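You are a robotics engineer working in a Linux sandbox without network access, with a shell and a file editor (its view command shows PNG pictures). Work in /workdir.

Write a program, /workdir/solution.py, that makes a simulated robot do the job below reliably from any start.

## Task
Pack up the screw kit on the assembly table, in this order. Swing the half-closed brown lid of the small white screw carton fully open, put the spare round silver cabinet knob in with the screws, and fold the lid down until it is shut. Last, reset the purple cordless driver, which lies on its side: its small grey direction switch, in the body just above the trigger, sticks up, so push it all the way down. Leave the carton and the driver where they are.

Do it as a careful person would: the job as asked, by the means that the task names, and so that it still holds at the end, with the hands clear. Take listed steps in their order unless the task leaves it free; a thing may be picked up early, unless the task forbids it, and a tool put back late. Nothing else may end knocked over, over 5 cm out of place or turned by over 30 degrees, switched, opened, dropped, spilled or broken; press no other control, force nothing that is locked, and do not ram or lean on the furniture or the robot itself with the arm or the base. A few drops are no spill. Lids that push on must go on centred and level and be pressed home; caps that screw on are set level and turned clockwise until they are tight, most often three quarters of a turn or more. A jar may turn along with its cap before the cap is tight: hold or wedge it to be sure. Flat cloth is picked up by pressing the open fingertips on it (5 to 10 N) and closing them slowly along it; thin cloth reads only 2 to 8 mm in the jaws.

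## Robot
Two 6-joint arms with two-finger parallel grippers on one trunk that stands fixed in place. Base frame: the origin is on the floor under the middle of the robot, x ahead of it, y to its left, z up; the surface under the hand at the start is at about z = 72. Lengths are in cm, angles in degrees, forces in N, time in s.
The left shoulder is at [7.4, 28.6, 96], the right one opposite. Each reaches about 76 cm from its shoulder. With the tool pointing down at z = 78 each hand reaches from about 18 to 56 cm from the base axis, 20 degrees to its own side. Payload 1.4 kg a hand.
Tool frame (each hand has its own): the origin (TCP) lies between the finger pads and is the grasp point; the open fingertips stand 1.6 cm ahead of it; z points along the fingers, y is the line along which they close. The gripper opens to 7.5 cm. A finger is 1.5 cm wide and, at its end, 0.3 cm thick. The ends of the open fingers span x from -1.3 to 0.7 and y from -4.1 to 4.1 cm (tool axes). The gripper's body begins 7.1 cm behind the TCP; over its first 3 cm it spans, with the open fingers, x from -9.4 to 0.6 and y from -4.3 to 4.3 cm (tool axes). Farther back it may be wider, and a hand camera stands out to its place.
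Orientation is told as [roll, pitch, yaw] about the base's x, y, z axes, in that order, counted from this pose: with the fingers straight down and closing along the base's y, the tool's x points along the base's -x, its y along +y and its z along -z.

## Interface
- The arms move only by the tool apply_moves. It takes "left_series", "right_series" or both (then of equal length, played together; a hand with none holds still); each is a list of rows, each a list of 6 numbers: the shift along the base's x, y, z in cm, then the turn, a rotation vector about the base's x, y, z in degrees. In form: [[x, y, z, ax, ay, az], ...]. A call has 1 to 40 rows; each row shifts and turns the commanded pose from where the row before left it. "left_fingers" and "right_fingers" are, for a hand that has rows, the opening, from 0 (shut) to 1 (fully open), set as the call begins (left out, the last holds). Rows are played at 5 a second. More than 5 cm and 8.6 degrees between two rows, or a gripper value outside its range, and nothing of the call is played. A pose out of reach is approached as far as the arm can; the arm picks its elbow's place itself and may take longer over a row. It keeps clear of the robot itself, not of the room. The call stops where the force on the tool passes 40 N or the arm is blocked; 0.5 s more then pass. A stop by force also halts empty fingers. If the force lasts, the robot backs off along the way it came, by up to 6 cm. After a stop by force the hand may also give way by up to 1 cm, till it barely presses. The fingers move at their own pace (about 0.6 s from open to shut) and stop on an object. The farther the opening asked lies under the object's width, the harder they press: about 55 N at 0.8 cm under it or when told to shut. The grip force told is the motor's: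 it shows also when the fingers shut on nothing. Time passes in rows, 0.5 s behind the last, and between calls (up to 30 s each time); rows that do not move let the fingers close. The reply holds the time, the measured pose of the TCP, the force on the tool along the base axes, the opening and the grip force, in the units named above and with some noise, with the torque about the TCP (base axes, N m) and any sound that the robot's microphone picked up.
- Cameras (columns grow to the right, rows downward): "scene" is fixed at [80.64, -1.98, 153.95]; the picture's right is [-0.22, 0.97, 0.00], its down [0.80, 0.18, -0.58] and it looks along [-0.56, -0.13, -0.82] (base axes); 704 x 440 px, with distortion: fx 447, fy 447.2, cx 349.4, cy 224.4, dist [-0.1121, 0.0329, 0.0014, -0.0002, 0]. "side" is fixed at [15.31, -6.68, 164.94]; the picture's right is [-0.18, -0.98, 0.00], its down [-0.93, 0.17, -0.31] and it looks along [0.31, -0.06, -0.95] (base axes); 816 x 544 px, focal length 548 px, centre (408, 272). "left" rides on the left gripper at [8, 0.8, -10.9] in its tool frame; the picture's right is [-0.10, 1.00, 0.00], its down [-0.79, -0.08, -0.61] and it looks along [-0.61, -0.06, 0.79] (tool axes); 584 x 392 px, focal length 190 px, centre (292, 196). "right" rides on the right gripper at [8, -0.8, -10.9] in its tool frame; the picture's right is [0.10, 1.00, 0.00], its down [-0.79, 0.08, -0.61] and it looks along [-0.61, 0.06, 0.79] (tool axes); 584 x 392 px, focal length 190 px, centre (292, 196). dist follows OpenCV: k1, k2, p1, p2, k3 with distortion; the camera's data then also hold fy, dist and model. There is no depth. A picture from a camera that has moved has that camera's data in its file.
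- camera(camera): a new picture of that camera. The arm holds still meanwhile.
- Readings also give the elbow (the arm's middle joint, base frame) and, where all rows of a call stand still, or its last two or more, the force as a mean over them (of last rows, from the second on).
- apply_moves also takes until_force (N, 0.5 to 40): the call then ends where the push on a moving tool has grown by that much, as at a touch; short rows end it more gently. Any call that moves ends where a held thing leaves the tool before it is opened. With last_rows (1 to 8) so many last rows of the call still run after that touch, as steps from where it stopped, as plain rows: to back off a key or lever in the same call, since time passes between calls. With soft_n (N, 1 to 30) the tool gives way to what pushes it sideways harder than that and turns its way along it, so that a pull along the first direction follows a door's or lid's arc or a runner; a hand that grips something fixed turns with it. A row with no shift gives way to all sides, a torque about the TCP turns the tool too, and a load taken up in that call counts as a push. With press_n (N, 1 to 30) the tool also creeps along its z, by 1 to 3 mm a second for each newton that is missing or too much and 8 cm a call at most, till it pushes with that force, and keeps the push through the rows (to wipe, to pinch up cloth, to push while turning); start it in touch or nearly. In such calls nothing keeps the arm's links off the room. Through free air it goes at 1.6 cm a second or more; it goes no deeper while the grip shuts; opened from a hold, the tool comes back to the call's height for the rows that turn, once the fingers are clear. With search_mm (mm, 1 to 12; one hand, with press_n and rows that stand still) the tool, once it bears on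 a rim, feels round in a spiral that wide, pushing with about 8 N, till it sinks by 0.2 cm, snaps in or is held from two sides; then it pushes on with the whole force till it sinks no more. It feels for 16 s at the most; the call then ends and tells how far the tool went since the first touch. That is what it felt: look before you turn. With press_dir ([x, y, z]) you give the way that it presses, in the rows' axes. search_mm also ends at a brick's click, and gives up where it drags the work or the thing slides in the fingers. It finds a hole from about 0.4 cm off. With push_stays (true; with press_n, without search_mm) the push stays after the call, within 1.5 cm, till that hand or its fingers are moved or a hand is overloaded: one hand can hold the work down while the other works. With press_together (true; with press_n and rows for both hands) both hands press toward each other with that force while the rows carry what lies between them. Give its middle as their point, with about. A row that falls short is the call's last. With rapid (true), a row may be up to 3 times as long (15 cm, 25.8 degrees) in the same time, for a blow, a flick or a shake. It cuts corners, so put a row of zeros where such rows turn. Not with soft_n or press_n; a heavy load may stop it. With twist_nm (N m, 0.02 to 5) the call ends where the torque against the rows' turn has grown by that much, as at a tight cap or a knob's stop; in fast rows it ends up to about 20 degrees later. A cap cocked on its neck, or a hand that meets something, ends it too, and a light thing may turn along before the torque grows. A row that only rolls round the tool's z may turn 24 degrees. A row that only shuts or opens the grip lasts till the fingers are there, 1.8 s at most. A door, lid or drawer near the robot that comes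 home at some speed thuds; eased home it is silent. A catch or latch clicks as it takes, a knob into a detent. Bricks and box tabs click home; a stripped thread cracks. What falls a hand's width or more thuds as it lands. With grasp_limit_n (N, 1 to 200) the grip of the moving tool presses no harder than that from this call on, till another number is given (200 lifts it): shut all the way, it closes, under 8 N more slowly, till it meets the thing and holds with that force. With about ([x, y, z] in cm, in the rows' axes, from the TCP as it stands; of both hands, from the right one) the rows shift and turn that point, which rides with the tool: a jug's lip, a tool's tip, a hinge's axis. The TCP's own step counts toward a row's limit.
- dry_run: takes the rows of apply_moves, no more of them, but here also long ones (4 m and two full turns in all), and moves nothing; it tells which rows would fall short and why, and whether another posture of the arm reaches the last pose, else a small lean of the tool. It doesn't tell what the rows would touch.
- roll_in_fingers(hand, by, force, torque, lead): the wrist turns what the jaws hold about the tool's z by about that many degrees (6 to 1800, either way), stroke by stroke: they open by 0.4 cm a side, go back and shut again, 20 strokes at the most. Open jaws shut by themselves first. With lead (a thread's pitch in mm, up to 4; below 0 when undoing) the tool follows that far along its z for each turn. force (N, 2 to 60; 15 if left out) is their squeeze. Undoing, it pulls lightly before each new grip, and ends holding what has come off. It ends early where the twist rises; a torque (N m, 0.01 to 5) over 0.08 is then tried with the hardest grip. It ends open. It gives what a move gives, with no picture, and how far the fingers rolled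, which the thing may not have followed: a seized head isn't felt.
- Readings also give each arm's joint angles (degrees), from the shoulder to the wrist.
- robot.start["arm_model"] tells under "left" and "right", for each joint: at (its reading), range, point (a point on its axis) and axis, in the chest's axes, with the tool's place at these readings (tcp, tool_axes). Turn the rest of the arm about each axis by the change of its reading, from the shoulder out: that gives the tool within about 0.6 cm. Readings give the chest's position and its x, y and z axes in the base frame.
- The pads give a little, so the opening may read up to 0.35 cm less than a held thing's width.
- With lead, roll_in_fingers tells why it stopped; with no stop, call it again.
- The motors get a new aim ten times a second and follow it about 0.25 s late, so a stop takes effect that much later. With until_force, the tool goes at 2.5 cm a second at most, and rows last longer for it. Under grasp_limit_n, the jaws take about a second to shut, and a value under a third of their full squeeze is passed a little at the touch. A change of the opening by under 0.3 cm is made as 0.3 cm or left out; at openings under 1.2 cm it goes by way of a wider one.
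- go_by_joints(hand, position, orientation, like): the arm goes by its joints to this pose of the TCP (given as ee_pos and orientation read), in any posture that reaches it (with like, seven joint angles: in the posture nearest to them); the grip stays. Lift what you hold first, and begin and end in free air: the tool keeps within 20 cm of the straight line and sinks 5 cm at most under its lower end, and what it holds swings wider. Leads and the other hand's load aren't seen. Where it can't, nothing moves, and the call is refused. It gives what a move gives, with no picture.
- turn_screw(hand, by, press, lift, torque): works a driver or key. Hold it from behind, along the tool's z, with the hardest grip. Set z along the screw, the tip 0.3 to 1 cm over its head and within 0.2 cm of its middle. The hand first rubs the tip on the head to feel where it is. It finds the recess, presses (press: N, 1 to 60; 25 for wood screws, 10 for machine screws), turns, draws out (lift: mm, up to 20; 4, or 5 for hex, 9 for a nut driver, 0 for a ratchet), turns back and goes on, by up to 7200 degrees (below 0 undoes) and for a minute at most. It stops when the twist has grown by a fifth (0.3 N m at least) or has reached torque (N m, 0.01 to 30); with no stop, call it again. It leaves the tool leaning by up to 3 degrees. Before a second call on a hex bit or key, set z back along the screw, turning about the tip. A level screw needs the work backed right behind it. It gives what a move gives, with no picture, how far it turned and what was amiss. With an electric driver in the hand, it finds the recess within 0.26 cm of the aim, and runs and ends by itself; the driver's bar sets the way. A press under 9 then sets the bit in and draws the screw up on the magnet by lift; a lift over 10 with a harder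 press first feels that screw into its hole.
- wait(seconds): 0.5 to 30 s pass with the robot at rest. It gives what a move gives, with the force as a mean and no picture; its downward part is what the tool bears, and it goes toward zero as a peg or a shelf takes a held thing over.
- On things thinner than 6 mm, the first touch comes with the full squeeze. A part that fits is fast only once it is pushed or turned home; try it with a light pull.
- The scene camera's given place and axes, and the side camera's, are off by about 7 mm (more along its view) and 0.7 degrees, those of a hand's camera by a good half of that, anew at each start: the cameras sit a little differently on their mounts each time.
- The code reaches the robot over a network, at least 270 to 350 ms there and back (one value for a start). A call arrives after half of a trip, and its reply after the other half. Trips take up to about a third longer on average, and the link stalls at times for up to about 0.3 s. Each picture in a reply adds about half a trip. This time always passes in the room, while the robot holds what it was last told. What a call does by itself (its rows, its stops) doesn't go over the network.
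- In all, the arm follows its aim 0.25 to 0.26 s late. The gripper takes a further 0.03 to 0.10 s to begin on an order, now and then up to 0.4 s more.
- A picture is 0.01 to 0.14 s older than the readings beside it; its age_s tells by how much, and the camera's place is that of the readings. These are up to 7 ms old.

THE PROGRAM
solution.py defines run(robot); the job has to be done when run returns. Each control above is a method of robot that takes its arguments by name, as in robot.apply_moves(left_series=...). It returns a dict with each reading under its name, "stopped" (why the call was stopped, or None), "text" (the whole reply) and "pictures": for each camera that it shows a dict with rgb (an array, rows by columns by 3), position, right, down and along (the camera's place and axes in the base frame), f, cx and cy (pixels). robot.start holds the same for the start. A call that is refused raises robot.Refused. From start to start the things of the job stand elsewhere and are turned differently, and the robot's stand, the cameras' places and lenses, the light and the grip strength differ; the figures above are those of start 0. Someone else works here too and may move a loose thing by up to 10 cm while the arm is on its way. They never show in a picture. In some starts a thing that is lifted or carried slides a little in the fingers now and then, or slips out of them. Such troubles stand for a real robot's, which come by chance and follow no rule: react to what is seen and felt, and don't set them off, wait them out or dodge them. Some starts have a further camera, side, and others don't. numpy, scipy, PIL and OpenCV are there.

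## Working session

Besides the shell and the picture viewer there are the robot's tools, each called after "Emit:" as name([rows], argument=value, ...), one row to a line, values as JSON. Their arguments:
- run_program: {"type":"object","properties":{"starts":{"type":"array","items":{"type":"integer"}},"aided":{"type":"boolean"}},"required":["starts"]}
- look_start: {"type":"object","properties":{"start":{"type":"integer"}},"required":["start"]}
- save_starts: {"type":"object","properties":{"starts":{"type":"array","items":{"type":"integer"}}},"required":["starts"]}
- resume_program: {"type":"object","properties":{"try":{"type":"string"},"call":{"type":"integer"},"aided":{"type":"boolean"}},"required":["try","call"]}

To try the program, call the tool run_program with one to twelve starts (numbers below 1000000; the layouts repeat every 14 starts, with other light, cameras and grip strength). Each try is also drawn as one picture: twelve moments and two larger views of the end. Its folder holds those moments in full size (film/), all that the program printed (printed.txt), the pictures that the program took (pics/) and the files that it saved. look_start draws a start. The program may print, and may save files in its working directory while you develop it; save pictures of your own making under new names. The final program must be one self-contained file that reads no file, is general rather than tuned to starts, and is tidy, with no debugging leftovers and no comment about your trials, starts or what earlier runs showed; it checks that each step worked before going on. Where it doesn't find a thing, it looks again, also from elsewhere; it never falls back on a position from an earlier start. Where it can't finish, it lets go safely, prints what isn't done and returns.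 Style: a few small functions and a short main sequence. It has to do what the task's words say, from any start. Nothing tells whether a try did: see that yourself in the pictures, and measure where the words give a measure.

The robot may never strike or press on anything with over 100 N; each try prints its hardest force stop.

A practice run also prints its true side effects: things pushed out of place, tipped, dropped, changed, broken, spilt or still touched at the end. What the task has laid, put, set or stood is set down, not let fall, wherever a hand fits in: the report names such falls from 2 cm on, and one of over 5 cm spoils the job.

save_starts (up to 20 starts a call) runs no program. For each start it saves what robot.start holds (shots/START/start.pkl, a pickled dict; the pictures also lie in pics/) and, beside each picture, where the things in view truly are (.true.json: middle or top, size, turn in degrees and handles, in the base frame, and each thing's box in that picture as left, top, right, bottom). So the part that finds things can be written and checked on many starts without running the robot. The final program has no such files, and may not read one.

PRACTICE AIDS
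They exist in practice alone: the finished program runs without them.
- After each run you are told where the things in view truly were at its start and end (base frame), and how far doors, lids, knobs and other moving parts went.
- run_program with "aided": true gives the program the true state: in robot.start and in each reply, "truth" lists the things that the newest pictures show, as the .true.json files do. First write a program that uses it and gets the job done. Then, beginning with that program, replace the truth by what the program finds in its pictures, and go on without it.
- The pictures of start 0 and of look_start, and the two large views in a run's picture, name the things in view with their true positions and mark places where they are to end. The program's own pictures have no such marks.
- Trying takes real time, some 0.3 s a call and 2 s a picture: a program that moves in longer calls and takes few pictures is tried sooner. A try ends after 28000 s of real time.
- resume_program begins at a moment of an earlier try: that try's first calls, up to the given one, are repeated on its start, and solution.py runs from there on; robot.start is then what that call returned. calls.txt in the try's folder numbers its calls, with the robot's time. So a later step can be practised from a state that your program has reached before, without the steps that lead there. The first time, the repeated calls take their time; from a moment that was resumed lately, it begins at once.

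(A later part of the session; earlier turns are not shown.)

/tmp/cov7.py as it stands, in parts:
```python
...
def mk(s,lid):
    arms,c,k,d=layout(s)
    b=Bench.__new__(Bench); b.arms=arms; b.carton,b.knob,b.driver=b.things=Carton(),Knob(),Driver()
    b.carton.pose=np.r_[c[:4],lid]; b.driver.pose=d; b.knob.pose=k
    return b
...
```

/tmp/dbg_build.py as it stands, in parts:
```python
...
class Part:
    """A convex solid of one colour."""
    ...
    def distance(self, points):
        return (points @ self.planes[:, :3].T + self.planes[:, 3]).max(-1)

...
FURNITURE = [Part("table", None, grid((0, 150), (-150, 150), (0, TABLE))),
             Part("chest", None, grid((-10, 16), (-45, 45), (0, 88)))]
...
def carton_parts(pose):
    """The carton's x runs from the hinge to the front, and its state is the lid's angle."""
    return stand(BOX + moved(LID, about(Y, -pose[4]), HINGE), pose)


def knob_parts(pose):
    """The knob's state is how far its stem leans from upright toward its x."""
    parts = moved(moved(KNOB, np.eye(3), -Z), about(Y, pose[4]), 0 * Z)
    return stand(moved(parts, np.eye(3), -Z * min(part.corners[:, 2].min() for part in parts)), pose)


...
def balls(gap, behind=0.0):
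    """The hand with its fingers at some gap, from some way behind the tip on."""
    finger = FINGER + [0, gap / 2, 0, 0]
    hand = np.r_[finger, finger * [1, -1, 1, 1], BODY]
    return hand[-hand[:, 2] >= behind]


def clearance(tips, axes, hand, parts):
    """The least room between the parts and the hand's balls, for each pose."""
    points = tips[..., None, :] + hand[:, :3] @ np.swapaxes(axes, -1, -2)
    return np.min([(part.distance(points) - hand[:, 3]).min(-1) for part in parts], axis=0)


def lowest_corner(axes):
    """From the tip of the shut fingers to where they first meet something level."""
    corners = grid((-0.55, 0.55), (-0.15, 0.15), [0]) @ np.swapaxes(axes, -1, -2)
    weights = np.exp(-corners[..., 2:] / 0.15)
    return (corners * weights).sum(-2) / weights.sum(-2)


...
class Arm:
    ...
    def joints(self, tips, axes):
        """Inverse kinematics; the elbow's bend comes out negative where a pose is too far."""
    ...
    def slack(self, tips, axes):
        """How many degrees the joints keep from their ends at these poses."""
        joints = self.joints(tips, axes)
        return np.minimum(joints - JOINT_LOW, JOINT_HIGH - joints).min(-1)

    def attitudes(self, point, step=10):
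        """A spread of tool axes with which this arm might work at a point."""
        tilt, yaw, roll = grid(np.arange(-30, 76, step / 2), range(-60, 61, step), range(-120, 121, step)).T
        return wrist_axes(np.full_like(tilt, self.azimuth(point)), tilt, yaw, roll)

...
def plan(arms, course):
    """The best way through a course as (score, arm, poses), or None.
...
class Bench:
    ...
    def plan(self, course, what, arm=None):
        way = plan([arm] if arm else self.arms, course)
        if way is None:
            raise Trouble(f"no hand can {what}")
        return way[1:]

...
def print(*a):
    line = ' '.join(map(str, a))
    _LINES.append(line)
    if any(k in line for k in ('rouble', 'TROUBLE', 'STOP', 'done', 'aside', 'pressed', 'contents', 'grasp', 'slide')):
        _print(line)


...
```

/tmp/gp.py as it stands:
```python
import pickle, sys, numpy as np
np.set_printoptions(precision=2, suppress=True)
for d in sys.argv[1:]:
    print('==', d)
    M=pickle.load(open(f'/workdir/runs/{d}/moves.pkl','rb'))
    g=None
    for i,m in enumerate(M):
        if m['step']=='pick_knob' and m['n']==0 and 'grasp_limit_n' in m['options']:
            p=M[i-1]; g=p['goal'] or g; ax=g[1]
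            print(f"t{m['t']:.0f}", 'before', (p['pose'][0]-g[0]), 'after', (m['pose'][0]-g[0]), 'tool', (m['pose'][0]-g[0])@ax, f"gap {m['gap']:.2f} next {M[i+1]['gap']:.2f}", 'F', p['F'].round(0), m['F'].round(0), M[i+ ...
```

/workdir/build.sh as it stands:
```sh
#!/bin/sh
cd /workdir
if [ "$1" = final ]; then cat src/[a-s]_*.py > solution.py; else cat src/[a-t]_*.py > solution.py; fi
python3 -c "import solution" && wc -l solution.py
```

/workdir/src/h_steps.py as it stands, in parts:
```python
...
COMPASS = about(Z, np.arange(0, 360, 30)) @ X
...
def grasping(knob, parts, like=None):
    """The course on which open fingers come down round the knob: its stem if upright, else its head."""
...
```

```bash
cd /workdir; ./build.sh; python3 /tmp/gp.py 077_start359 077_start345 077_start303; cut -c1-150 runs/077_start303/debug.txt | head -70
```

```text
1768 solution.py
== 077_start359
t44 before [-0.05  0.03 -0.21] after [-0.29  0.04 -0.95] tool [ 0.83 -0.15  0.53] gap 3.58 next 3.58 F [-17.   5.   2.] [-1.  1. -1.] None
t48 before [-0.06  0.05  0.09] after [ 0.11 -0.08  0.38] tool [-0.36  0.01 -0.18] gap 1.67 next 1.67 F [ 4. -2. -3.] [ 1. -0. -1.] None
t99 before [ 0.01  0.   -0.21] after [ 0.01 -0.01 -0.27] tool [-0.11  0.08  0.24] gap 3.56 next 1.66 F [ 7.  0. -1.] [ 3. -1.  1.] None
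t102 before [ 0.01 -0.01 -0.27] after [ 0.3  -0.37  0.41] tool [ 0.52 -0.34 -0.08] gap 1.66 next 1.66 F [ 3. -1.  1.] [ 9. -2.  0.] None
t150 before [-0.04 -0.11 -0.11] after [ 0.05 -0.15 -0.13] tool [0.07 0.02 0.19] gap 3.56 next 1.62 F [-11.   2.   1.] [-10.   2.   2.] None
t153 before [ 0.05 -0.15 -0.13] after [ 0.31 -0.54  0.2 ] tool [ 0.58 -0.25  0.16] gap 1.62 next 1.62 F [-10.   2.   2.] [ 2. -0.  1.] None
t200 before [ 0.02  0.07 -0.07] after [ 0.06  0.01 -0.08] tool [-0.05 -0.03  0.08] gap 3.58 next 1.66 F [-11.   2.   3.] [-2.  1.  1.] None
t203 before [ 0.06  0.01 -0.08] after [ 0.28 -0.3   0.36] tool [ 0.43 -0.32 -0.07] gap 1.66 next 1.66 F [-2.  1.  1.] [5. 1. 0.] None
t260 before [ 0.15 -0.2  -0.11] after [ 0.07 -0.17 -0.6 ] tool [ 0.29 -0.08  0.55] gap 3.49 next 3.49 F [-12.   3.   2.] [ 5. -1.  0.] None
t265 before [-0.37  0.14 -0.48] after [-0.03  0.    0.52] tool [-0.34 -0.01 -0.39] gap 1.64 next 1.64 F [-5.  2.  0.] [ 0.  0. -0.] None
t315 before [-0.26  0.09 -0.3 ] after [-0.25  0.07 -0.26] tool [-0.18  0.31  0.1 ] gap 3.60 next 1.64 F [-2.  1. -1.] [-0. -1. -2.] None
t318 before [-0.25  0.07 -0.26] after [-0.03 -0.17  0.46] tool [ 0.36 -0.09 -0.33] gap 1.64 next 1.64 F [-0. -1. -2.] [-4.  1. -0.] None
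t366 before [-0.01  0.1  -0.24] after [ 0.11  0.08 -0.09] tool [-0.11 -0.09  0.08] gap 3.58 next 1.66 F [-8.  2.  1.] [ 0. -0.  0.] None
t368 before [ 0.11  0.08 -0.09] after [ 0.37 -0.29  0.5 ] tool [ 0.5  -0.45 -0.16] gap 1.66 next 1.66 F [ 0. -0.  0.] [2. 0. 2.] None
== 077_start345
t50 before [0.06 0.09 0.21] after [ 0.01  0.09 -0.07] tool [0.09 0.07 0.01] gap 3.49 next 1.62 F [-7.  2.  1.] [-9.  2.  1.] None
t52 before [ 0.01  0.09 -0.07] after [0.07 0.   0.1 ] tool [-0.1   0.05 -0.04] gap 1.62 next 1.62 F [-9.  2.  1.] [-7.  2.  2.] None
t99 before [-0.07  0.13 -0.07] after [-0.23  0.09 -0.37] tool [ 0.41 -0.13  0.11] gap 3.60 next 0.00 F [-10.   3.   1.] [-7.  3.  2.] None
t102 before [-0.23  0.09 -0.37] after [-0.22  0.06 -0.21] tool [ 0.28 -0.14  0.02] gap 0.00 next 0.00 F [-7.  3.  2.] [-11.   3.   1.] None
t134 before [-0.05  0.02  0.01] after [-0.06  0.03 -0.1 ] tool [ 0.11 -0.03  0.02] gap 3.60 next 1.66 F [-10.   3.   2.] [3. 1. 2.] None
t136 before [-0.06  0.03 -0.1 ] after [ 0.33 -0.2   0.41] tool [-0.54  0.17  0.01] gap 1.66 next 1.66 F [3. 1. 2.] [-3.  1.  2.] None
t186 before [-0.09  0.03  0.02] after [-0.   -0.07  0.01] tool [0.07 0.01 0.02] gap 3.60 next 1.62 F [-14.   3.   2.] [-4.  1.  2.] None
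t188 before [-0.   -0.07  0.01] after [ 0.27 -0.34  0.53] tool [ 0.54 -0.38 -0.18] gap 1.62 next 1.62 F [-4.  1.  2.] [11. -1.  0.] None
t234 before [ 0.05 -0.16  0.07] after [ 0.08 -0.2   0.13] tool [-0.24 -0.02  0.09] gap 3.60 next 1.66 F [-14.   4.   2.] [-12.   3.   2.] None
t237 before [ 0.08 -0.2   0.13] after [ 0.01 -0.29  0.17] tool [-0.3  -0.12  0.1 ] gap 1.66 next 1.66 F [-12.   3.   2.] [-14.   2.   2.] None
t284 before [-0.08 -0.01 -0.1 ] after [-0.   -0.03 -0.06] tool [ 0.05 -0.01  0.05] gap 3.60 next 1.66 F [-10.   5.   1.] [-9.  2.  2.] None
t286 before [-0.   -0.03 -0.06] after [ 0.47 -0.12  0.56] tool [-0.72 -0.15 -0.06] gap 1.66 next 1.66 F [-9.  2.  2.] [ 2. -1.  2.] None
t334 before [-0.    0.08  0.07] after [ 0.04  0.1  -0.11] tool [0.04 0.14 0.05] gap 3.60 next 1.66 F [-10.   4.   2.] [ 4. -1.  0.] None
t337 before [ 0.04  0.1  -0.11] after [0.54 0.04 0.64] tool [-0.83 -0.   -0.11] gap 1.66 next 1.66 F [ 4. -1.  0.] [-9.  3.  2.] None
== 077_start303
t44 before [-0.17  0.08 -0.13] after [-0.27  0.07 -0.51] tool [-0.3   0.38  0.32] gap 3.50 next 3.50 F [-11.   2.   2.] [ 4. -1.  1.] None
t49 before [-0.18 -0.12 -0.55] after [ 0.04 -0.17  0.44] tool [ 0.34 -0.13 -0.3 ] gap 1.60 next 0.00 F [ 2. -0. -2.] [ 1. -0.  1.] STOP
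cameras ['scene', 'right', 'left', 'side']
  #1 scene carton [ 55.9   2.7  72.2 274.3  40. ] c0.82 e0.90 err [ 0.   0.6  0.2 -0.7  0.2]
  #1 scene driver [ 62.4 -15.7  72.3 342.    0.8] c0.84 e0.90 err [ 0.2  0.3  0.3 -0.   0. ]
  #1 scene knob [66.4 10.3 72.   0.  -0. ] c0.81 e1.00 err [-0.1  0.7 -0.   0.  -0. ]
pick_knob 10.6
  #2 left carton [ 56.    1.   73.5 274.7  40. ] c0.90 e0.97 err [ 0.1 -1.1  1.5 -0.3  0.2]
  #2 left knob [67.9  8.7 72.  -0.   0. ] c0.75 e1.00 err [ 1.4 -0.9  0.  -0.   0. ]
  #3 left knob [66.7  9.2 73.4  0.  -0. ] c0.83 e0.91 err [ 0.2 -0.4  1.4  0.  -0. ]
  #4 left knob [66.8  9.2 73.2 -0.  -0. ] c0.84 e0.94 err [ 0.3 -0.4  1.2 -0.  -0. ]
   grasp left gap 5.2 bank -0.29 slant 31 [-11.  80.  21.  53. -19. 113.]
  STOP left stopped in row 5 (left hand): the held thing left the tool; the commanded pose is now the measured one | []
   hold 1.60
  STOP left stopped in row 7 (left hand): the held thing left the tool; the commanded pose is now the measured one | []
   hold 0.00
let_go 51.9
  #5 scene carton [ 55.8   2.6  72.2 274.4  40. ] c0.82 e0.92 err [-0.1  0.5  0.2 -0.6  0.2]
  #5 scene driver [ 62.5 -15.7  72.2 342.    0.8] c0.84 e0.89 err [0.3 0.3 0.2 0.  0. ]
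  #5 scene knob [64.6  9.7 72.  -0.  -0. ] c0.82 e0.96 err [-0.1  0.7 -0.  -0.  -0. ]
pick_knob 62.1
  #6 left carton [ 56.1   0.8  73.  274.6  40. ] c0.86 e0.93 err [ 0.2 -1.3  1.  -0.4  0.2]
  #6 left knob NOT SEEN []
  #7 left knob [66.5  3.6 72.9  0.1 -0. ] c0.87 e0.81 err [ 0.3 -0.3  0.9  0.1 -0. ]
let_go 81.8
pick_knob 95.5
slide_knob 95.5
  #9 left knob NOT SEEN []
  #10 scene carton [ 54.5  -0.2  70.8 272.2  40. ] c0.75 e0.57 err [-1.4 -2.2 -1.2 -1.8  6.8]
  #10 scene driver [ 62.5 -15.7  72.2 342.    0.8] c0.84 e0.91 err [0.3 0.3 0.2 0.  0. ]
  #10 scene knob [66.1  4.6 72.   0.  -0. ] c0.82 e0.96 err [-0.1  0.7 -0.   0.  -0. ]
  #11 left carton [ 55.7   0.5  73.2 274.3  40. ] c0.81 e0.71 err [-0.2 -1.5  1.2  0.3  6.8]
  #11 left knob NOT SEEN []
  #12 left knob [66.7  2.3 73.7 -0.2  0. ] c0.76 e0.95 err [ 0.5 -1.6  1.7 -0.2  0. ]
  #13 left knob [66.3  2.2 73.8  0.1  0. ] c0.80 e0.98 err [ 0.1 -1.7  1.8  0.1  0. ]
   grasp left gap 7.5 bank 0.33 slant 48 [-24.  74.  30.  28. -11. -36.]
  STOP left stopped in row 4 (left hand): the arm was blocked (hand on something outside); the commanded pose is now the measured one | []
let_go 192.9
pick_knob 206.5
slide_knob 206.5
  #15 left knob [66.6  2.  73.7 -0.   0. ] c0.82 e0.85 err [ 0.4 -1.9  1.7 -0.   0. ]
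   grasp left gap 7.5 bank 0.42 slant 52 [-23.  73.  35.  23. -16. -46.]
  STOP left stopped in row 9 (left hand): the arm was blocked (hand on something outside); the commanded pose is now the measured one | []
let_go 264.0
pick_knob 277.9
slide_knob 277.9
  #17 left knob [66.2  2.3 73.9 -0.6 -0. ] c0.79 e1.00 err [ 0.  -1.6  1.9 -0.6 -0. ]
   grasp left gap 7.5 bank 0.49 slant 53 [-25.  68.  45.  14. -10. -45.]
  STOP left stopped in row 10 (left hand): the arm was blocked (hand on something outside); the commanded pose is now the measured one | []
let_go 335.4
pick_knob 349.1
slide_knob 349.1
  #19 left knob [66.6  2.2 73.7 -0.1  0. ] c0.77 e0.96 err [ 0.4 -1.7  1.7 -0.1  0. ]
   grasp left gap 7.5 bank 0.22 slant 51 [-22.  73.  35.  22. -12. -27.]
  STOP left stopped in row 5 (left hand): the arm was blocked (hand on something outside); the commanded pose is now the measured one | []
let_go 407.8
pick_knob 421.5
slide_knob 421.5
  #21 left knob [66.6  2.1 73.7 -0.1  0. ] c0.80 e0.98 err [ 0.4 -1.8  1.7 -0.1  0. ]
   grasp left gap 7.5 bank 0.42 slant 52 [-23.  73.  34.  23. -16. -46.]
  STOP left stopped in row 6 (left hand): the arm was blocked (hand on something outside); the commanded pose is now the measured one | []
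let_go 481.2
done ['the knob is not in the fingers', 'no hand can take the knob', 'the left hand was stopped', 'the left hand was stopped', 'the left hand was stop
```

View /workdir/runs/077_start303/film.png

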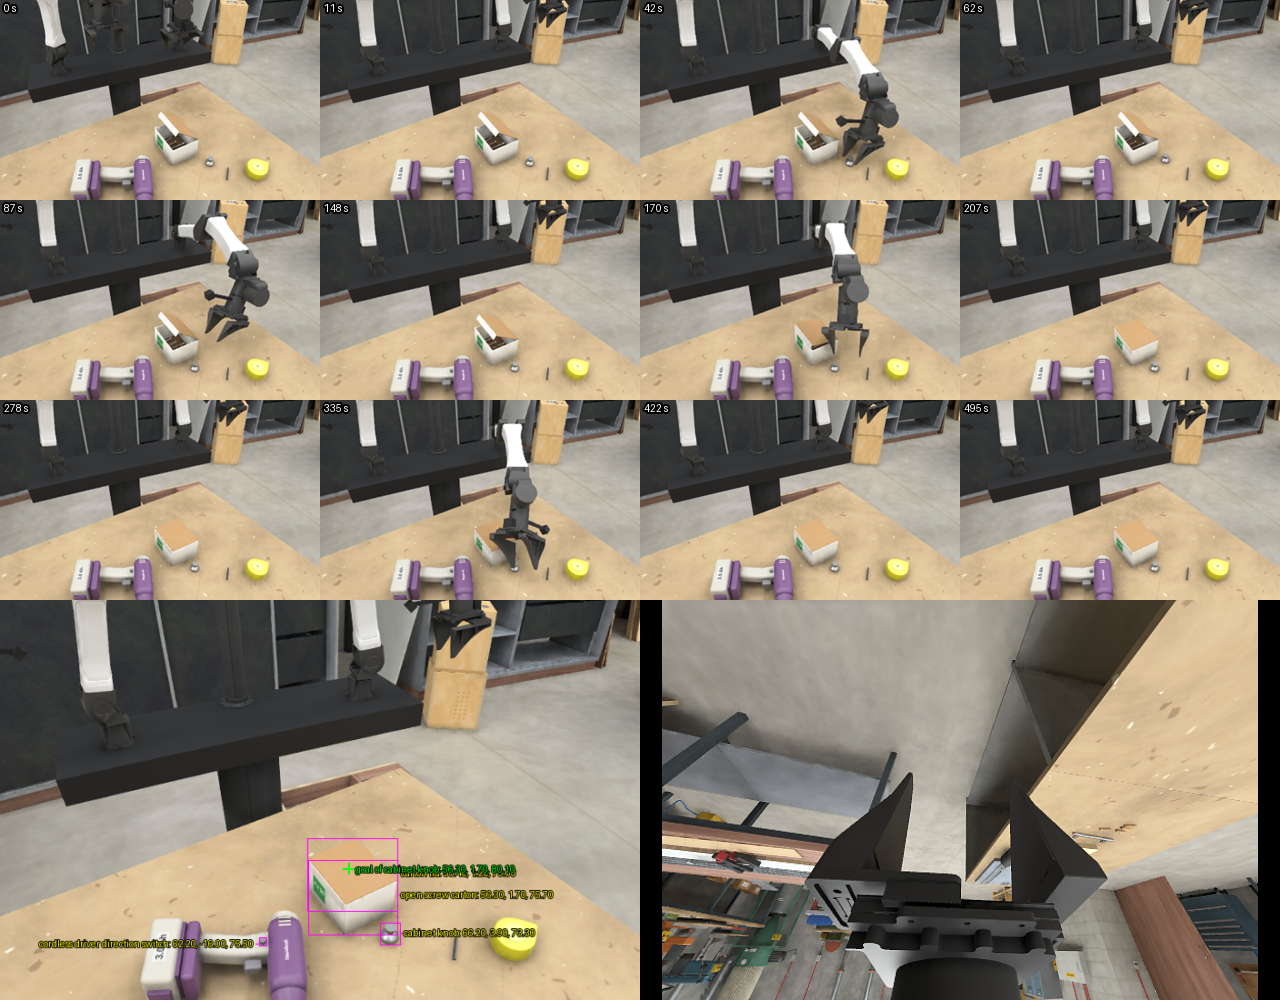

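```bash
cat /tmp/ly.py; cat /tmp/rp.py | head -40; ls /tmp/*.py | tr '\n' ' '; ls /workdir/shots | tr '\n' ' '
```

```text
from kv import *
T=[]
for f in sorted(glob.glob('/workdir/runs/0*/log.pkl')):
    if int(f.split('/')[-2][:3])<16: continue
    try: L=pickle.load(open(f,'rb'))
    except Exception: continue
    st=L[0]; n=0
    if 'arm_model' not in st or len(st['pictures'])<3: continue
    for i,e in enumerate(L[1:],1):
        if not isinstance(e,dict) or 'known' not in e or not e.get('truth') or e.get('loaded',False): continue
        name=list(e['pictures'])[0]; k={t['name']:t for t in e['truth']}.get('cabinet knob'); p=e['pictures'][name]
        nxt=L[i+1]['known'] if i+1<len(L) and 'known' in L[i+1] else e['known']
        if not k or k['tilt']<20 or nxt['carton'] is None or S.norm(k['centre'][:2]-nxt['carton'][:2])<6.5 or (name in MOUNT and ('twist' not in e or S.norm(np.array(p['position'])-k['centre'])>24)): continue
        n+=1
        if n>4: break
        x=dict(name=name,pic=p,pose=e.get('pose'),gap=e.get('gap'),loaded=False,twist=e.get('twist'),wobble=e.get('wobble'),known=nxt,level=72.)
        b=bench(st); v=setup(b,x); b.knob.pose=None; s=b.knob.sight(v)
        if s:
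            bare=s.view.mean('table',S.lathe(S.Z,s.pose[:3],(1,3),(1,4),(1,5))); es=S.edge_scores(s.view,S.knob_parts(s.pose),S.STILL)[0]
        T.append(tile(s.view if s else v,s.pose if s else np.r_[k['centre'][:2],72,0,0],f"{f[-20:-8]} {name} t{k['tilt']}\n"+(f"{s.pose[4]:.0f} c{s.colour:.2f} b{bare:.2f} es{es:.2f}\n={s.colour+bare+3*es:.2f}" if s else 'unseen'),*((10,12) if name not in MOUNT else (3,40))))
sheet(T[:32],'/tmp/m1.png',8)
"""Offline access to the pictures of any run (no log needed)."""
import sys,glob,json,os,pickle,numpy as np,cv2
sys.path.insert(0,'/workdir'); import solution as S
from scipy.spatial.transform import Rotation
np.set_printoptions(precision=2,suppress=True,linewidth=200)
MOUNT={'left':([8,0.8,-10.9],[[-0.10,1,0],[-0.79,-0.08,-0.61],[-0.61,-0.06,0.79]]),'right':([8,-0.8,-10.9],[[0.10,1,0],[-0.79,0.08,-0.61],[-0.61,0.06,0.79]])}
START=pickle.load(open(sorted(glob.glob('/workdir/shots/*/start.pkl'))[0],'rb'))
for n in MOUNT:
    p=START['pictures'][n]; ax=Rotation.from_euler('xyz',START[n+'_orientation'],degrees=True).as_matrix()@S.DOWN
    MOUNT[n]=((np.array(p['position'])-START[n+'_ee_pos'])@ax,np.array([p['right'],p['down'],p['along']])@ax)
def pic(path):
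    p=json.load(open(path[:-4]+'.json')); p['rgb']=cv2.imread(path)[...,::-1].copy(); return p
def reading(name,p,gap=7.5):
    at,loc=MOUNT[name]; ax=Rotation.from_matrix(np.array([p['right'],p['down'],p['along']]).T@loc).as_matrix()
    return {f'{name}_ee_pos':np.array(p['position'])-ax@at,f'{name}_orientation':Rotation.from_matrix(ax@S.DOWN).as_euler('xyz',degrees=True),f'{name}_finger_gap':gap}
class Fake:
    def __init__(s,d):
        s.d=d; s.start=dict(START); s.start['pictures']={}
        for n in ('scene','side','left','right'):
            if os.path.exists(f'{d}/pics/000_{n}.png'):
                s.start['pictures'][n]=pic(f'{d}/pics/000_{n}.png')
                if n in MOUNT: s.start.update(reading(n,s.start['pictures'][n]))
    def camera(s,camera): return {'pictures':{camera:s.p}}
def view(b,tag,gap=7.5):
    name=tag.split('_')[1]; p=b.robot.p=pic(f'{b.robot.d}/pics/{tag}.png')
    if name in MOUNT: b.hand_cameras[name].arm.reading=reading(name,p,gap)
    return name,b.view(name)
def draw(v,parts):
    im=v.rgb[...,::-1].copy()
    for p in parts: cv2.polylines(im,[cv2.convexHull(v.project(p.corners).astype(np.int32))],True,(0,0,255),1)
    return im
def cmap(v):
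    return (np.dstack([v.colours['white'],v.colours['table'],v.colours['brown']])*127+128).astype(np.uint8)
/tmp/all.py /tmp/bk.py /tmp/bkv.py /tmp/bm.py /tmp/body.py /tmp/bv.py /tmp/cal.py /tmp/cal2.py /tmp/cal3.py /tmp/cm.py /tmp/col.py /tmp/cov.py /tmp/cov2.py /tmp/cov3.py /tmp/cov4.py /tmp/cov5.py /tmp/cov6.py /tmp/cov7.py /tmp/ctn.py /tmp/d1.py /tmp/d2.py /tmp/d3.py /tmp/d4.py /tmp/dbg_build.py /tmp/disp.py /tmp/dl.py /tmp/drv.py /tmp/ds.py /tmp/e1.py /tmp/e2.py /tmp/e3.py /tmp/e4.py /tmp/e5.py /tmp/e6.py /tmp/e7.py /tmp/eb.py /tmp/ed.py /tmp/ev.py /tmp/ev2.py /tmp/fa.py /tmp/fe.py /tmp/fset.py /tmp/g9.py /tmp/gp.py /tmp/in.py /tmp/jumps.py /tmp/k1.py /tmp/k2.py /tmp/ka.py /tmp/kb.py /tmp/kb2.py /tmp/kd.py /tmp/ke.py /tmp/kmoves.py /tmp/knb.py /tmp/kp.py /tmp/kset.py /tmp/kv.py /tmp/kw.py /tmp/kz.py /tmp/la.py /tmp/lay.py /tmp/lid.py /tmp/ly.py /tmp/map.py /tmp/map2.py /tmp/map3.py /tmp/mont.py /tmp/mv.py /tmp/old_solution.py /tmp/p2.py /tmp/peg.py /tmp/pl.py /tmp/po.py /tmp/r1.py /tmp/r2.py /tmp/r3.py /tmp/r4.py /tmp/r5.py /tmp/r6.py /tmp/r7.py /tmp/r8.py /tmp/reach.py /tmp/resume_tail.py /tmp/rm.py /tmp/rp.py /tmp/sag.py /tmp/sh.py /tmp/solution_experiment.py /tmp/ss.py /tmp/st.py /tmp/sw.py /tmp/sw2.py /tmp/sw3.py /tmp/t.py /tmp/tc.py /tmp/tc2.py /tmp/tk.py /tmp/ul.py /tmp/vw.py /tmp/why.py /tmp/why2.py 0 1 10 11 12 13 14 15 16 17 18 19 2 247 3 300 301 302 303 304 305 306 307 308 309 310 311 312 313 314 315 316 317 318 319 320 321 322 323 324 325 326 327 328 329 330 331 332 333 334 335 336 337 338 339 340 341 342 343 344 345 346 347 348 349 350 351 352 353 354 355 356 357 358 359 360 361 362 363 364 365 366 367 368 369 370 371 372 373 374 375 376 377 378 379 4 5 6 7 8 9 
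```

```bash
cd /tmp; for f in cov7.py map3.py kmoves.py lay.py; do echo "## $f"; cat $f | cut -c1-260; done; ls -la --time-style=full-iso cov*.py map*.py | cut -c30-
```

```text
## cov7.py
import sys; sys.path.insert(0,'/tmp')
from cov import *
from solution import *
import solution as S
S.bareness=lambda v,s: np.ones(len(s))
def mk(s,lid):
    arms,c,k,d=layout(s)
    b=Bench.__new__(Bench); b.arms=arms; b.carton,b.knob,b.driver=b.things=Carton(),Knob(),Driver()
    b.carton.pose=np.r_[c[:4],lid]; b.driver.pose=d; b.knob.pose=k
    return b
def job(L):
    for s in range(300,380):
        if s%14==L:
            try: b=mk(s,170); break
            except KeyError: pass
    k,c,d=b.knob.pose.copy(),b.carton.pose,b.driver.pose; out=[]; n=0
    for r in (5,7.5,10):
        for a in range(0,360,30):
            kk=k+[r*np.cos(np.radians(a)),r*np.sin(np.radians(a)),0,0,0]
            things=S.stand(S.BOX,c)+S.driver_parts(d)
            gap=min(p.distance(kk[:3]+[0,0,z]) for p in things for z in (0.5,2))
            inside=np.all(np.abs((kk[:2]-c[:2])@S.about(S.Z,c[3])[:2,:2])<[5,6])
            if gap<1.8 or inside: continue
            n+=1
            b.knob.pose=kk; b.carton.pose[4]=170
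            if not knob_out_of_grasp(b): continue
            t=time.process_time(); txt=f'   {kk[:2]} gap {gap:.1f}:'
            for _ in range(3):
                w=best_slide(b,None)
                if w is None and b.carton.pose[4]>100:
                    b.carton.pose[4]=55; txt+=' shut'; w=best_slide(b,None)
                if w is None: txt+=' NONE'; break
                p=plan(b.arms,sliding(w,b.knob.pose,b.parts(b.knob)))
                txt+=f' {w[:2]} {p[1].name[0]}{p[0]:.0f} ->{ease_of_grasp(b,45,w):.0f}/{ease_of_grasp(b,170,w):.0f}'
                b.knob.pose=b.knob.pose+np.r_[w,0,0]
                if not knob_out_of_grasp(b): break
            out.append(txt+f' {time.process_time()-t:.0f}s')
    return L,c,k,n,out
if __name__=='__main__':
    with Pool(2) as p:
        for L,c,k,n,out in p.imap(job,range(14)):
            print(L,c[[0,1,3]],k[:2],n,len(out),flush=True)
            for o in out: print(o,flush=True)
## map3.py
import sys; sys.path.insert(0,'/tmp')
from cov7 import *
H,OFF,LEN,SQ=[float(a) for a in sys.argv[1:5]]
def slid(ahead, knob, parts, like=None):
    spot = np.r_[knob_parts(knob)[0].corners.mean(0)[:2], knob[2] + H]
    things = except_for(parts, "table")
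    def course(arm):
        tilt, yaw, roll = grid(range(-30, 71, 5), range(-60, 61, 10), range(-120, 121, 10)).T
        axes = wrist_axes(np.full_like(tilt, arm.azimuth(spot)), tilt, yaw, roll)
        first = spot - OFF * ahead - lowest_corner(axes) + (OPENING/2+0.1)*np.sign(axes[:,2,1:2])*axes[:,:,1]
        last = first + (LEN + OFF - 1) * ahead
        ok=np.minimum(arm.slack(first,axes),arm.slack(last,axes))>1.5
        ok[0]=True
        axes,first,last=axes[ok],first[ok],last[ok]
        merit = hovering(spot, first + 6 * Z, axes, parts, like)
        sq=[0,0,0,SQ]
        stages = [Stage(first + 6 * Z, axes, balls(OPENING)-sq, parts), Stage(first, axes, balls(OPENING), knob_parts(knob))]
        return merit, stages + [Stage(first, axes, balls(OPENING,2)-sq, parts),Stage(last, axes, balls(OPENING,2)-sq, parts)]
    return course
def row(a):
    s,x,ys=a
    b=mk(s,170); out=[]
    for y in ys:
        kk=np.array([x,y,72,0,0.]); b.knob.pose=kk
        things=stand(BOX,b.carton.pose)+b.driver.parts
        gap=min(p.distance(kk[:3]+[0,0,z]) for p in things for z in (0.5,2))
        if gap<2.6: out.append('   ##   '); continue
        if ease_of_grasp(b,170)>-99: out.append('   E    '); continue
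        t=''
        for ang,ch in zip(range(0,360,45),'v\\>/^\\</'):
            t+=ch if plan(b.arms,slid(about(Z,ang)@X,kk,b.parts(b.knob))) else '.'
        out.append(t)
    return x,out
if __name__=='__main__':
  with Pool(2) as p:
    for s,xs,ys in ((303,range(66,77,2),range(-4,13,2)),(309,range(62,77,2),range(-6,11,2))):
        print(s%14,' ',''.join(f'{y:5d}    ' for y in ys))
        for x,r in p.imap(row,[(s,x,ys) for x in xs]):
            print(x,' ',' '.join(r),flush=True)
## kmoves.py
import glob, pickle, numpy as np, os
np.set_printoptions(precision=1, suppress=True)
seen=set(); n=0; starts=set()
for d in sorted(glob.glob('/workdir/runs/*')):
    if not os.path.exists(d+'/log.pkl'): continue
    try: L=pickle.load(open(d+'/log.pkl','rb'))
    except Exception as e: continue
    s=int(d.split('start')[1])
    for nm in ('cabinet knob','open screw carton','cordless driver direction switch'):
        seq=[]
        for e in L:
            if not isinstance(e,dict): continue
            T={t['name']:t for t in e.get('truth',[])}
            c=T.get(nm)
            if c: seq.append((e.get('tag','start'),np.array(c['centre']),c.get('tilt',0),e.get('t')))
        if seq: starts.add(s)
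        for a,b in zip(seq,seq[1:]):
            dd=np.hypot(*(b[1]-a[1])[:2])
            if dd>2.5 and b[1][2]<76 and a[1][2]<76 and b[0] not in('knob_packed','set_down','move_knob_aside') and (s,nm) not in seen and not (nm=='cabinet knob' and b[1][2]>73.5):
                seen.add((s,nm)); print(os.path.basename(d),'L',s%14,nm[:12],a[0],a[1],'->',b[0],b[1],f'{dd:.1f}',b[2],b[3])
print(len(starts))
## lay.py
from cov7 import *
import importlib; importlib.reload(S)
from solution import *
from rp import Fake
def job(a):
    s,xy=a
    st=pickle.load(open(f'/workdir/shots/{s}/start.pkl','rb'))
    class R:
        start=st
        def camera(s,camera): return st
    b=S.Bench(R()); arms,c,k,d=layout(s)
    b.carton.pose=np.r_[c[:4],47]; b.driver.pose=d; b.knob.pose=k if xy is None else np.r_[xy,72,0,0]
    if not S.knob_under_lid(b): return f'{s%14} {b.knob.pose[:2]} not under'
    w=S.plan(b.arms,S.grasping(b.knob.pose,b.parts(b.knob)))
    if not w: return f'{s%14} {xy} no grasp'
    arm=w[1]; tip,axes=arm.taken_at=w[2][2]; arm.held=(S.middle_of(b.knob.parts)-tip)@axes
    v=b.view('scene'); l=S.plan([arm],S.laying(b,v))
    if not l: return f'{s%14} {xy} no laying'
    tip,axes=l[2][-1]; at=tip+axes@arm.held; k0=b.knob.pose; b.knob.pose=np.r_[at[:2],72,0,0]
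    e=S.plan(b.arms,S.grasping(b.knob.pose,b.parts_with_lid(170,b.knob)))
    return f'{s%14} {k0[:2]} {arm.name} {w[0]:.0f} -> {at[:2]} score {l[0]:.1f} bare {S.bareness(v,np.r_[at[:2],72][None])[0]:.2f} ease {e and e[0]:.1f}'
if __name__=='__main__':
    J=[(s,None) for s in range(300,314)]+[(351,(71,3)),(351,(72.5,4.4)),(309,(66,8)),(309,(62,12)),(303,(64,12)),(303,(69,9)),(303,(60,14)),(305,(48,5)),(307,(50,14))]
    with Pool(2) as p:
        for r in p.imap(job,J): print(r,flush=True)
 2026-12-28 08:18:55.307761070 +0000 cov.py
 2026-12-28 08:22:18.415028503 +0000 cov2.py
 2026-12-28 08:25:32.773553651 +0000 cov3.py
 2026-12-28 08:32:15.699631953 +0000 cov4.py
 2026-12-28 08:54:07.361616318 +0000 cov5.py
 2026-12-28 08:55:11.024266677 +0000 cov6.py
 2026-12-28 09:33:10.593701961 +0000 cov7.py
 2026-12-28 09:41:01.519031965 +0000 map.py
 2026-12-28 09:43:22.113217994 +0000 map2.py
 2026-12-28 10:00:16.539902620 +0000 map3.py
```

```bash
cd /tmp; timeout 500 python3 kmoves.py 2>&1 | cut -c1-170; cat cov.py | head -30 | cut -c1-220
```

```text
007_start8 L 8 cabinet knob knob [60.7 -2.7 73.3] -> knob [53.8 -9.3 73.3] 9.5 0 None
016_start102 L 4 cabinet knob sweep_lid [52.3 20.9 73.3] -> pick_knob [56.7 17.2 73.3] 5.7 0 None
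017_start106 L 8 cabinet knob sweep_lid [60.7 -2.7 73.3] -> pick_knob [58.6  2.7 73.3] 5.8 0 None
017_start110 L 12 cabinet knob pick_knob [59.6 10.5 73.3] -> pick_knob [53.2 11.  73.3] 6.4 0 None
021_start100 L 2 cabinet knob pick_knob [60.  14.6 73.3] -> find [53.4  8.4 73.3] 9.1 107 None
022_start103 L 5 cabinet knob pick_knob [57.6  3.2 73.3] -> find [45.3 12.1 73.3] 15.2 107 None
022_start108 L 10 cabinet knob pick_knob [59.6 13.3 73.3] -> pick_knob [62.7  9.1 73.3] 5.2 0 None
022_start11 L 11 cabinet knob pick_knob [46.5  8.3 73.3] -> find [57.1 -4.2 73.3] 16.4 0 None
023_start115 L 3 cabinet knob pick_knob [60.2 17.1 73.3] -> find [43.1 16.5 73.3] 17.1 107 None
023_start124 L 12 cabinet knob pick_knob [59.6 10.5 73.3] -> pick_knob [65.  11.7 73.3] 5.5 0 None
024_start4 L 4 cabinet knob pick_knob [48.4 13.1 73.3] -> find [64.2 16.6 73.3] 16.2 0 None
024_start5 L 5 cabinet knob pick_knob [57.6  3.2 73.3] -> find [52.4  7.3 73.3] 6.6 0 None
029_start2 L 2 cabinet knob pick_knob [60.  14.6 73.3] -> pick_knob [64.5 16.5 73.3] 4.9 0 None
029_start3 L 3 cabinet knob pick_knob [60.2 17.1 73.3] -> pick_knob [64.5 16.7 73.3] 4.3 0 None
032_start207 L 11 cabinet knob pick_knob [46.5  8.3 73.3] -> pick_knob [48.4 15.1 73.3] 7.1 0 None
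035_start229 L 5 cabinet knob pick_knob [57.6  3.2 73.3] -> pick_knob [54.9 12.2 73.3] 9.4 0 None
036_start238 L 0 cabinet knob pick_knob [54.2 -2.  73.3] -> pick_knob [ 52.3 -10.2  73.3] 8.4 0 None
041_start302 L 8 cabinet knob pick_knob [60.7 -2.7 73.3] -> pick_knob [58.9  2.7 73.3] 5.7 0 None
041_start339 L 3 cabinet knob pick_knob [60.2 17.1 73.3] -> pick_knob [66.3 24.1 73.3] 9.3 0 None
042_start301 L 7 cabinet knob pick_knob [55.2 -8.5 73.3] -> pick_knob [62.  -9.5 73.3] 6.9 0 None
050_start247 L 9 cabinet knob pick_knob [69.9 -2.1 73.3] -> find [62.3 -8.3 73.2] 9.8 107 None
051_start309 L 1 cabinet knob push_knob [69.2 -0.9 73.3] -> push_knob [71.1  2.1 73.3] 3.6 0 None
051_start337 L 1 cabinet knob push_knob [69.2 -0.9 73.3] -> push_knob [72.  -0.5 73.3] 2.8 0 None
056_start323 L 1 cabinet knob slide_knob [69.2 -0.9 73.3] -> slide_knob [70.4  1.6 73.3] 2.8 0 None
056_start351 L 1 cabinet knob slide_knob [69.2 -0.9 73.3] -> slide_knob [70.2  1.5 73.3] 2.6 0 None
066_start331 L 9 cabinet knob pick_knob [66.5  9.6 73.3] -> pick_knob [70.4  5.7 73.3] 5.5 0 None
067_start316 L 8 cabinet knob pick_knob [60.7 -2.7 73.3] -> pick_knob [65.6  0.2 73.3] 5.7 0 None
076_start359 L 9 cabinet knob pick_knob [68.2  8.2 73.3] -> find [67.3 10.9 73.3] 2.8 0 None
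077_start303 L 9 cabinet knob pick_knob [64.7  9.  73.3] -> pick_knob [66.2  3.9 73.3] 5.3 0 None
77
import sys, pickle, json, glob, numpy as np, importlib, time
sys.path.insert(0,'/workdir')
import solution as S
from multiprocessing import Pool
np.set_printoptions(precision=1, suppress=True, linewidth=200)
def layout(s):
    st=pickle.load(open(f'/workdir/shots/{s}/start.pkl','rb'))
    T={}
    for f in glob.glob(f'/workdir/shots/{s}/pics/*.true.json')+glob.glob(f'/workdir/shots/{s}/*.true.json'):
        j=json.load(open(f))
        for t in (j if isinstance(j,list) else j.get('things',j.get('truth',[]))): T[t['name']]=t
    class R: start=st
    arms=[S.Arm(R,'left'),S.Arm(R,'right')]
    c=T['open screw carton']; k=T['cabinet knob']; d=T['cordless driver direction switch']
    return arms,np.array([*c['centre'][:2],72,c['yaw']+180,45.]),np.array([*k['centre'][:2],72,0,0.]),np.array([*d['centre'][:2],72,-18,.8])
def job(L):
    for s in range(300,380):
        if s%14==L:
            try: arms,c,k,d=layout(s); break
            except KeyError: pass
    out=[]
    for r in (5,7.5,10):
        for a in range(0,360,30):
            kk=k+[r*np.cos(np.radians(a)),r*np.sin(np.radians(a)),0,0,0]
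            things=S.stand(S.BOX,c)+S.driver_parts(d)
            gap=min(p.distance(kk[:3]+[0,0,z]) for p in things for z in (0.5,2))
            inside=np.all(np.abs((kk[:2]-c[:2])@S.about(S.Z,c[3])[:2,:2])<[5,6])
            if gap<2.6 or inside: continue
            sc=[]
            for lid in (45,170):
```

```bash
cd /tmp; cat > bh.py <<'E'
from cov7 import *
import pickle
M=pickle.load(open('/workdir/runs/077_start303/moves.pkl','rb'))
b=mk(303,40); print(b.carton.pose)
b.carton.pose=np.array([55.7,0.5,73.2,274.3,40]); 
for m in M:
    if 150<m['t']<265 and m['arm']=='left' and m['pose'][0][2]<84:
        tip,axes=m['pose']; hand=balls(m['gap']); pts=tip+hand[:,:3]@axes.T
        r=[(round(float((p.distance(pts)-hand[:,3]).min()),1),p.name,hand[(p.distance(pts)-hand[:,3]).argmin()]) for p in b.carton.parts]
        r.sort(key=lambda x:x[0])
        print(f"t{m['t']:.0f}",m['step'],tip,m['goal'] and m['goal'][0],m['F'],r[:2], m['stopped'] and 'STOP')
E
python3 bh.py; ls /workdir/runs/077_start303/film
```

```text
t170 slide_knob [68.3  5.1 81.1] [67.7  5.2 80.6] [-7.9  3.8  0.2] [(0.1, 'lid', array([ 0. , -4.6, -4.8,  0.8])), (1.4, 'flap', array([-6. , -5.2, -6.5,  1.1]))] None
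t175 slide_knob [68.6  2.  83.7] [68.7  2.  82.9] [0.1 0.2 2.6] [(-0.3, 'lid', array([ 0. , -4.6, -4.8,  0.8])), (0.6, 'flap', array([-3.3, -5.2, -6.5,  1.1]))] None
t180 slide_knob [68.7  1.8 80.5] [68.4  1.9 80.3] [-15.1   6.9   2.7] [(-0.9, 'lid', array([-0.3, -6. , -8.2,  1.1])), (-0.7, 'flap', array([-6. , -5.2, -6.5,  1.1]))] None
t182 slide_knob [68.9  1.6 80.3] [68.4  1.9 79. ] [-9.9  4.1  4.4] [(-1.0, 'lid', array([-4.5, -6. , -8.2,  1.1])), (-0.6, 'flap', array([-6. , -5.2, -6.5,  1.1]))] None
t184 slide_knob [69.4  1.3 80.1] [68.4  1.9 78. ] [ 1.4 -0.9  6.1] [(-0.7, 'lid', array([-4.5, -6. , -8.2,  1.1])), (-0.2, 'flap', array([-6. , -5.2, -6.5,  1.1]))] None
t186 slide_knob [69.7  1.1 79.7] [68.4  1.9 77.4] [ 6.8 -1.5 11.1] [(-0.4, 'lid', array([-4.5, -6. , -8.2,  1.1])), (0.1, 'flap', array([-6. , -5.2, -6.5,  1.1]))] None
t189 slide_knob [69.7  1.1 79.5] [68.4  1.9 76.9] [ 3.3 -0.4 14. ] [(-0.2, 'lid', array([-4.5, -6. , -8.2,  1.1])), (0.1, 'wall', array([-0.3, -5.2, -6.5,  1.1]))] None
t191 slide_knob [69.9  1.  79.3] [68.4  1.9 76.9] [ 3.   1.  16.2] [(-0.1, 'wall', array([-0.3, -5.2, -6.5,  1.1])), (-0.1, 'lid', array([-4.5, -6. , -8.2,  1.1]))] None
t193 slide_knob [70.7  1.2 81. ] [68.4  1.9 76.9] [-16.4   6.6   1.7] [(-1.1, 'lid', array([-4.5, -6. , -8.2,  1.1])), (-0.4, 'flap', array([-4.5, -6. , -8.2,  1.1]))] STOP
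t249 slide_knob [68.4  1.4 83.8] [68.4  1.6 83.1] [-8.5  4.4  0.3] [(-0.5, 'lid', array([ 0. , -4.6, -4.8,  0.8])), (0.3, 'flap', array([-4.4, -4.6, -4.8,  0.8]))] None
t254 slide_knob [68.9  0.7 81. ] [68.7  1.1 80.6] [-3.   0.8  1.2] [(-1.0, 'flap', array([-6. , -5.2, -6.5,  1.1])), (-0.9, 'lid', array([-0.3, -6. , -8.2,  1.1]))] None
t256 slide_knob [69.6  0.6 81. ] [68.7  1.1 79.3] [ 7.6 -4.   3.6] [(-1.1, 'lid', array([-4.5, -6. , -8.2,  1.1])), (-0.8, 'flap', array([-6. , -5.2, -6.5,  1.1]))] None
t258 slide_knob [69.6  0.6 80.7] [68.7  1.1 78.3] [-7.3  3.6  6.2] [(-0.9, 'lid', array([-4.5, -6. , -8.2,  1.1])), (-0.6, 'flap', array([-6. , -5.2, -6.5,  1.1]))] None
t261 slide_knob [69.9  0.4 80.5] [68.7  1.1 77.7] [-6.5  3.8 10.9] [(-0.7, 'flap', array([-6. , -5.2, -6.5,  1.1])), (-0.6, 'lid', array([-4.5, -6. , -8.2,  1.1]))] None
t264 slide_knob [71.4  0.6 81.7] [68.7  1.1 77.2] [-14.7   6.7   2. ] [(-1.0, 'lid', array([-4.5, -6. , -8.2,  1.1])), (0.3, 'flap', array([-6. , -5.2, -6.5,  1.1]))] STOP
00_0s.png
01_11s.png
02_42s.png
03_62s.png
04_87s.png
05_148s.png
06_170s.png
07_207s.png
08_278s.png
09_335s.png
10_422s.png
11_495s.png
```

```bash
cd /tmp; cat > bh2.py <<'E'
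from cov7 import *
def solid(c):
    ps=carton_parts(c)
    box=Part('wall',None,np.concatenate([p.corners for p in ps[:5]]))
    if c[4]<60: return [Part('wall',None,np.concatenate([p.corners for p in ps]))]
    return [box]+ps[5:]
def best(b,knob,ahead,gap):
    parts=solid(b.carton.pose)+b.driver.parts+FURNITURE
    spot=np.r_[knob[:2],knob[2]+1.5]; res=(-9,)
    for arm in b.arms:
        axes=arm.attitudes(spot,5); axes=axes[arm.slack(spot+3*Z,axes)>-10]
        if not len(axes): continue
        tf=-(gap/2+0.1)*np.copysign(1,axes[:,2,1:2])*axes[:,:,1] if gap else 0
        first=spot-2.3*ahead-tf-lowest_corner(axes); last=first+4.3*ahead
        ok=np.min([arm.slack(p,axes) for p in (first,first+6*Z,last)],axis=0)>1.5
        axes,first,last=axes[ok],first[ok],last[ok]
        if not len(axes): continue
        ok=clearance(first,axes,balls(gap),knob_parts(knob))>0.1
        axes,first,last=axes[ok],first[ok],last[ok]
        if not len(axes): continue
        r=np.min([clearance(p,axes,balls(gap,2),parts) for p in (first,last)],axis=0)
        i=r.argmax()
        if r[i]>res[0]: res=(r[i],arm.name[0],arm.joints(first[i],axes[i]))
    return res
def job(a):
    s,xy,lid=a; b=mk(s,lid); k=np.r_[xy,72,0,0]; out=f'{s%14} {xy} lid {lid}'
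    g=plan(b.arms,grasping(k,b.parts(b.knob))); out+=f' grasp {g and round(g[0],1)}'
    for gap in (0,7.5):
        out+=f'\n   gap {gap}: '+' '.join(f'{r[0]:4.1f}{r[1] if len(r)>1 else " "}' for r in [best(b,k,a,gap) for a in COMPASS])
    return out
if __name__=='__main__':
    J=[(303,(66.2,3.9),l) for l in (0,40,170)]+[(303,xy,170) for xy in ((66,0),(68,4),(70,4),(70,0),(66,6.5),(72,2))]
    print(' '*11+' '.join(f'{a:5d}' for a in range(0,360,30)))
    with Pool(2) as p:
        for r in p.imap(job,J): print(r,flush=True)
E
time python3 bh2.py
```

```text
Traceback (most recent call last):
  File "/tmp/bh2.py", line 35, in <module>
    for r in p.imap(job,J): print(r,flush=True)
                            ~~~~~^^^^^^^^^^^^^^
TypeError: print() got an unexpected keyword argument 'flush'

real	1m25.457s
user	1m50.407s
sys	0m18.031s
```

```bash
cd /workdir; ./build.sh final; cd /tmp; time python3 bh2.py
```

```text
1519 solution.py
               0    30    60    90   120   150   180   210   240   270   300   330
9 (66.2, 3.9) lid 0 grasp None
   gap 0: -0.5l -0.7l -0.6l -0.3l -1.3l -1.8l -0.3l -0.6l -0.3l  0.2l  0.4l  0.1l
   gap 7.5:  0.6l  0.7l  0.5l -0.4l -1.1l  1.0l  0.8l  0.7l  1.0l  0.8l  0.8l  1.1l
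9 (66.2, 3.9) lid 40 grasp None
   gap 0: -0.5l -0.7l -1.2l -1.0l -2.7r -1.8l -0.3l -0.6l -0.3l  0.2l  0.3l  0.1l
   gap 7.5: -0.2l -0.2l -1.5l -2.1l -1.6l -0.1l  0.1l -0.0l  0.4l  0.4l  0.5l  0.3l
9 (66.2, 3.9) lid 170 grasp None
   gap 0: -0.9l -1.1l -0.9l -0.7l -1.4l -1.6l -0.9l -1.0l -0.8l -0.6l -0.9l -1.0l
   gap 7.5: -0.5l -0.7l -0.6l -0.8l -1.1l -1.2l -0.5l -0.7l -0.5l -0.7l -0.6l -0.7l
9 (66, 0) lid 170 grasp None
   gap 0: -0.8r -0.4r -0.4r -0.6r -0.9r -1.3r -0.8r -1.7r -1.3l -0.7r -1.4r -1.4r
   gap 7.5:  0.0r -0.1r -0.2r -0.3r  0.1r  0.3r  0.2r -0.5r -1.0l -1.1r  0.0r  0.2r
9 (68, 4) lid 170 grasp None
   gap 0: -1.0l -0.9l -0.6l -0.7l -1.8l -1.7l -1.2l -0.9l -0.5l -0.5l -0.7l -0.7l
   gap 7.5: -0.6l -0.6l -0.5l -0.7l -0.7l -1.4l -0.6l -0.6l -0.7l -0.2l -0.7l -0.7l
9 (70, 4) lid 170 grasp None
   gap 0: -0.7l -0.8l -0.2l -0.6l -1.3l -2.9r -1.8l -0.8l -0.3l -0.6l -0.5l -0.5l
   gap 7.5: -0.6l -0.5l -0.5l  0.4l -0.7l -1.2l -0.7l -0.5l -0.3l  0.4l -0.4l -0.6l
9 (70, 0) lid 170 grasp None
   gap 0: -1.1r -1.3r -1.2r -0.8r -0.8r -1.2r -2.6l -1.9l -1.3l -1.2l -0.8r -1.2r
   gap 7.5: -0.3r -0.8r -0.7r -0.3l -0.4r -0.5r -0.5r -1.1r -0.8l -0.2l -0.6r -0.4r
9 (66, 6.5) lid 170 grasp None
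   gap 0: -0.6l -0.7l -0.8l -0.7l -1.0l -1.2l -0.6l -0.7l -0.5l  0.4l -0.4l -0.4l
   gap 7.5: -0.3l -0.4l -0.2l -0.6l -0.5l -0.1l -0.4l -0.5l -0.3l -0.0l -0.0l  0.0l
9 (72, 2) lid 170 grasp None
   gap 0: -2.1l -1.9r -1.2l -0.9l -2.1r -2.9r -2.6l -2.1l -1.2l -0.8l -1.7l -1.7l
   gap 7.5: -1.3l -0.9l  0.1l  0.3l -0.3l -1.9r -1.8l -0.7l  0.1l  0.4l -0.4l -1.3l
real	5m55.716s
user	7m7.663s
sys	1m14.723s
```

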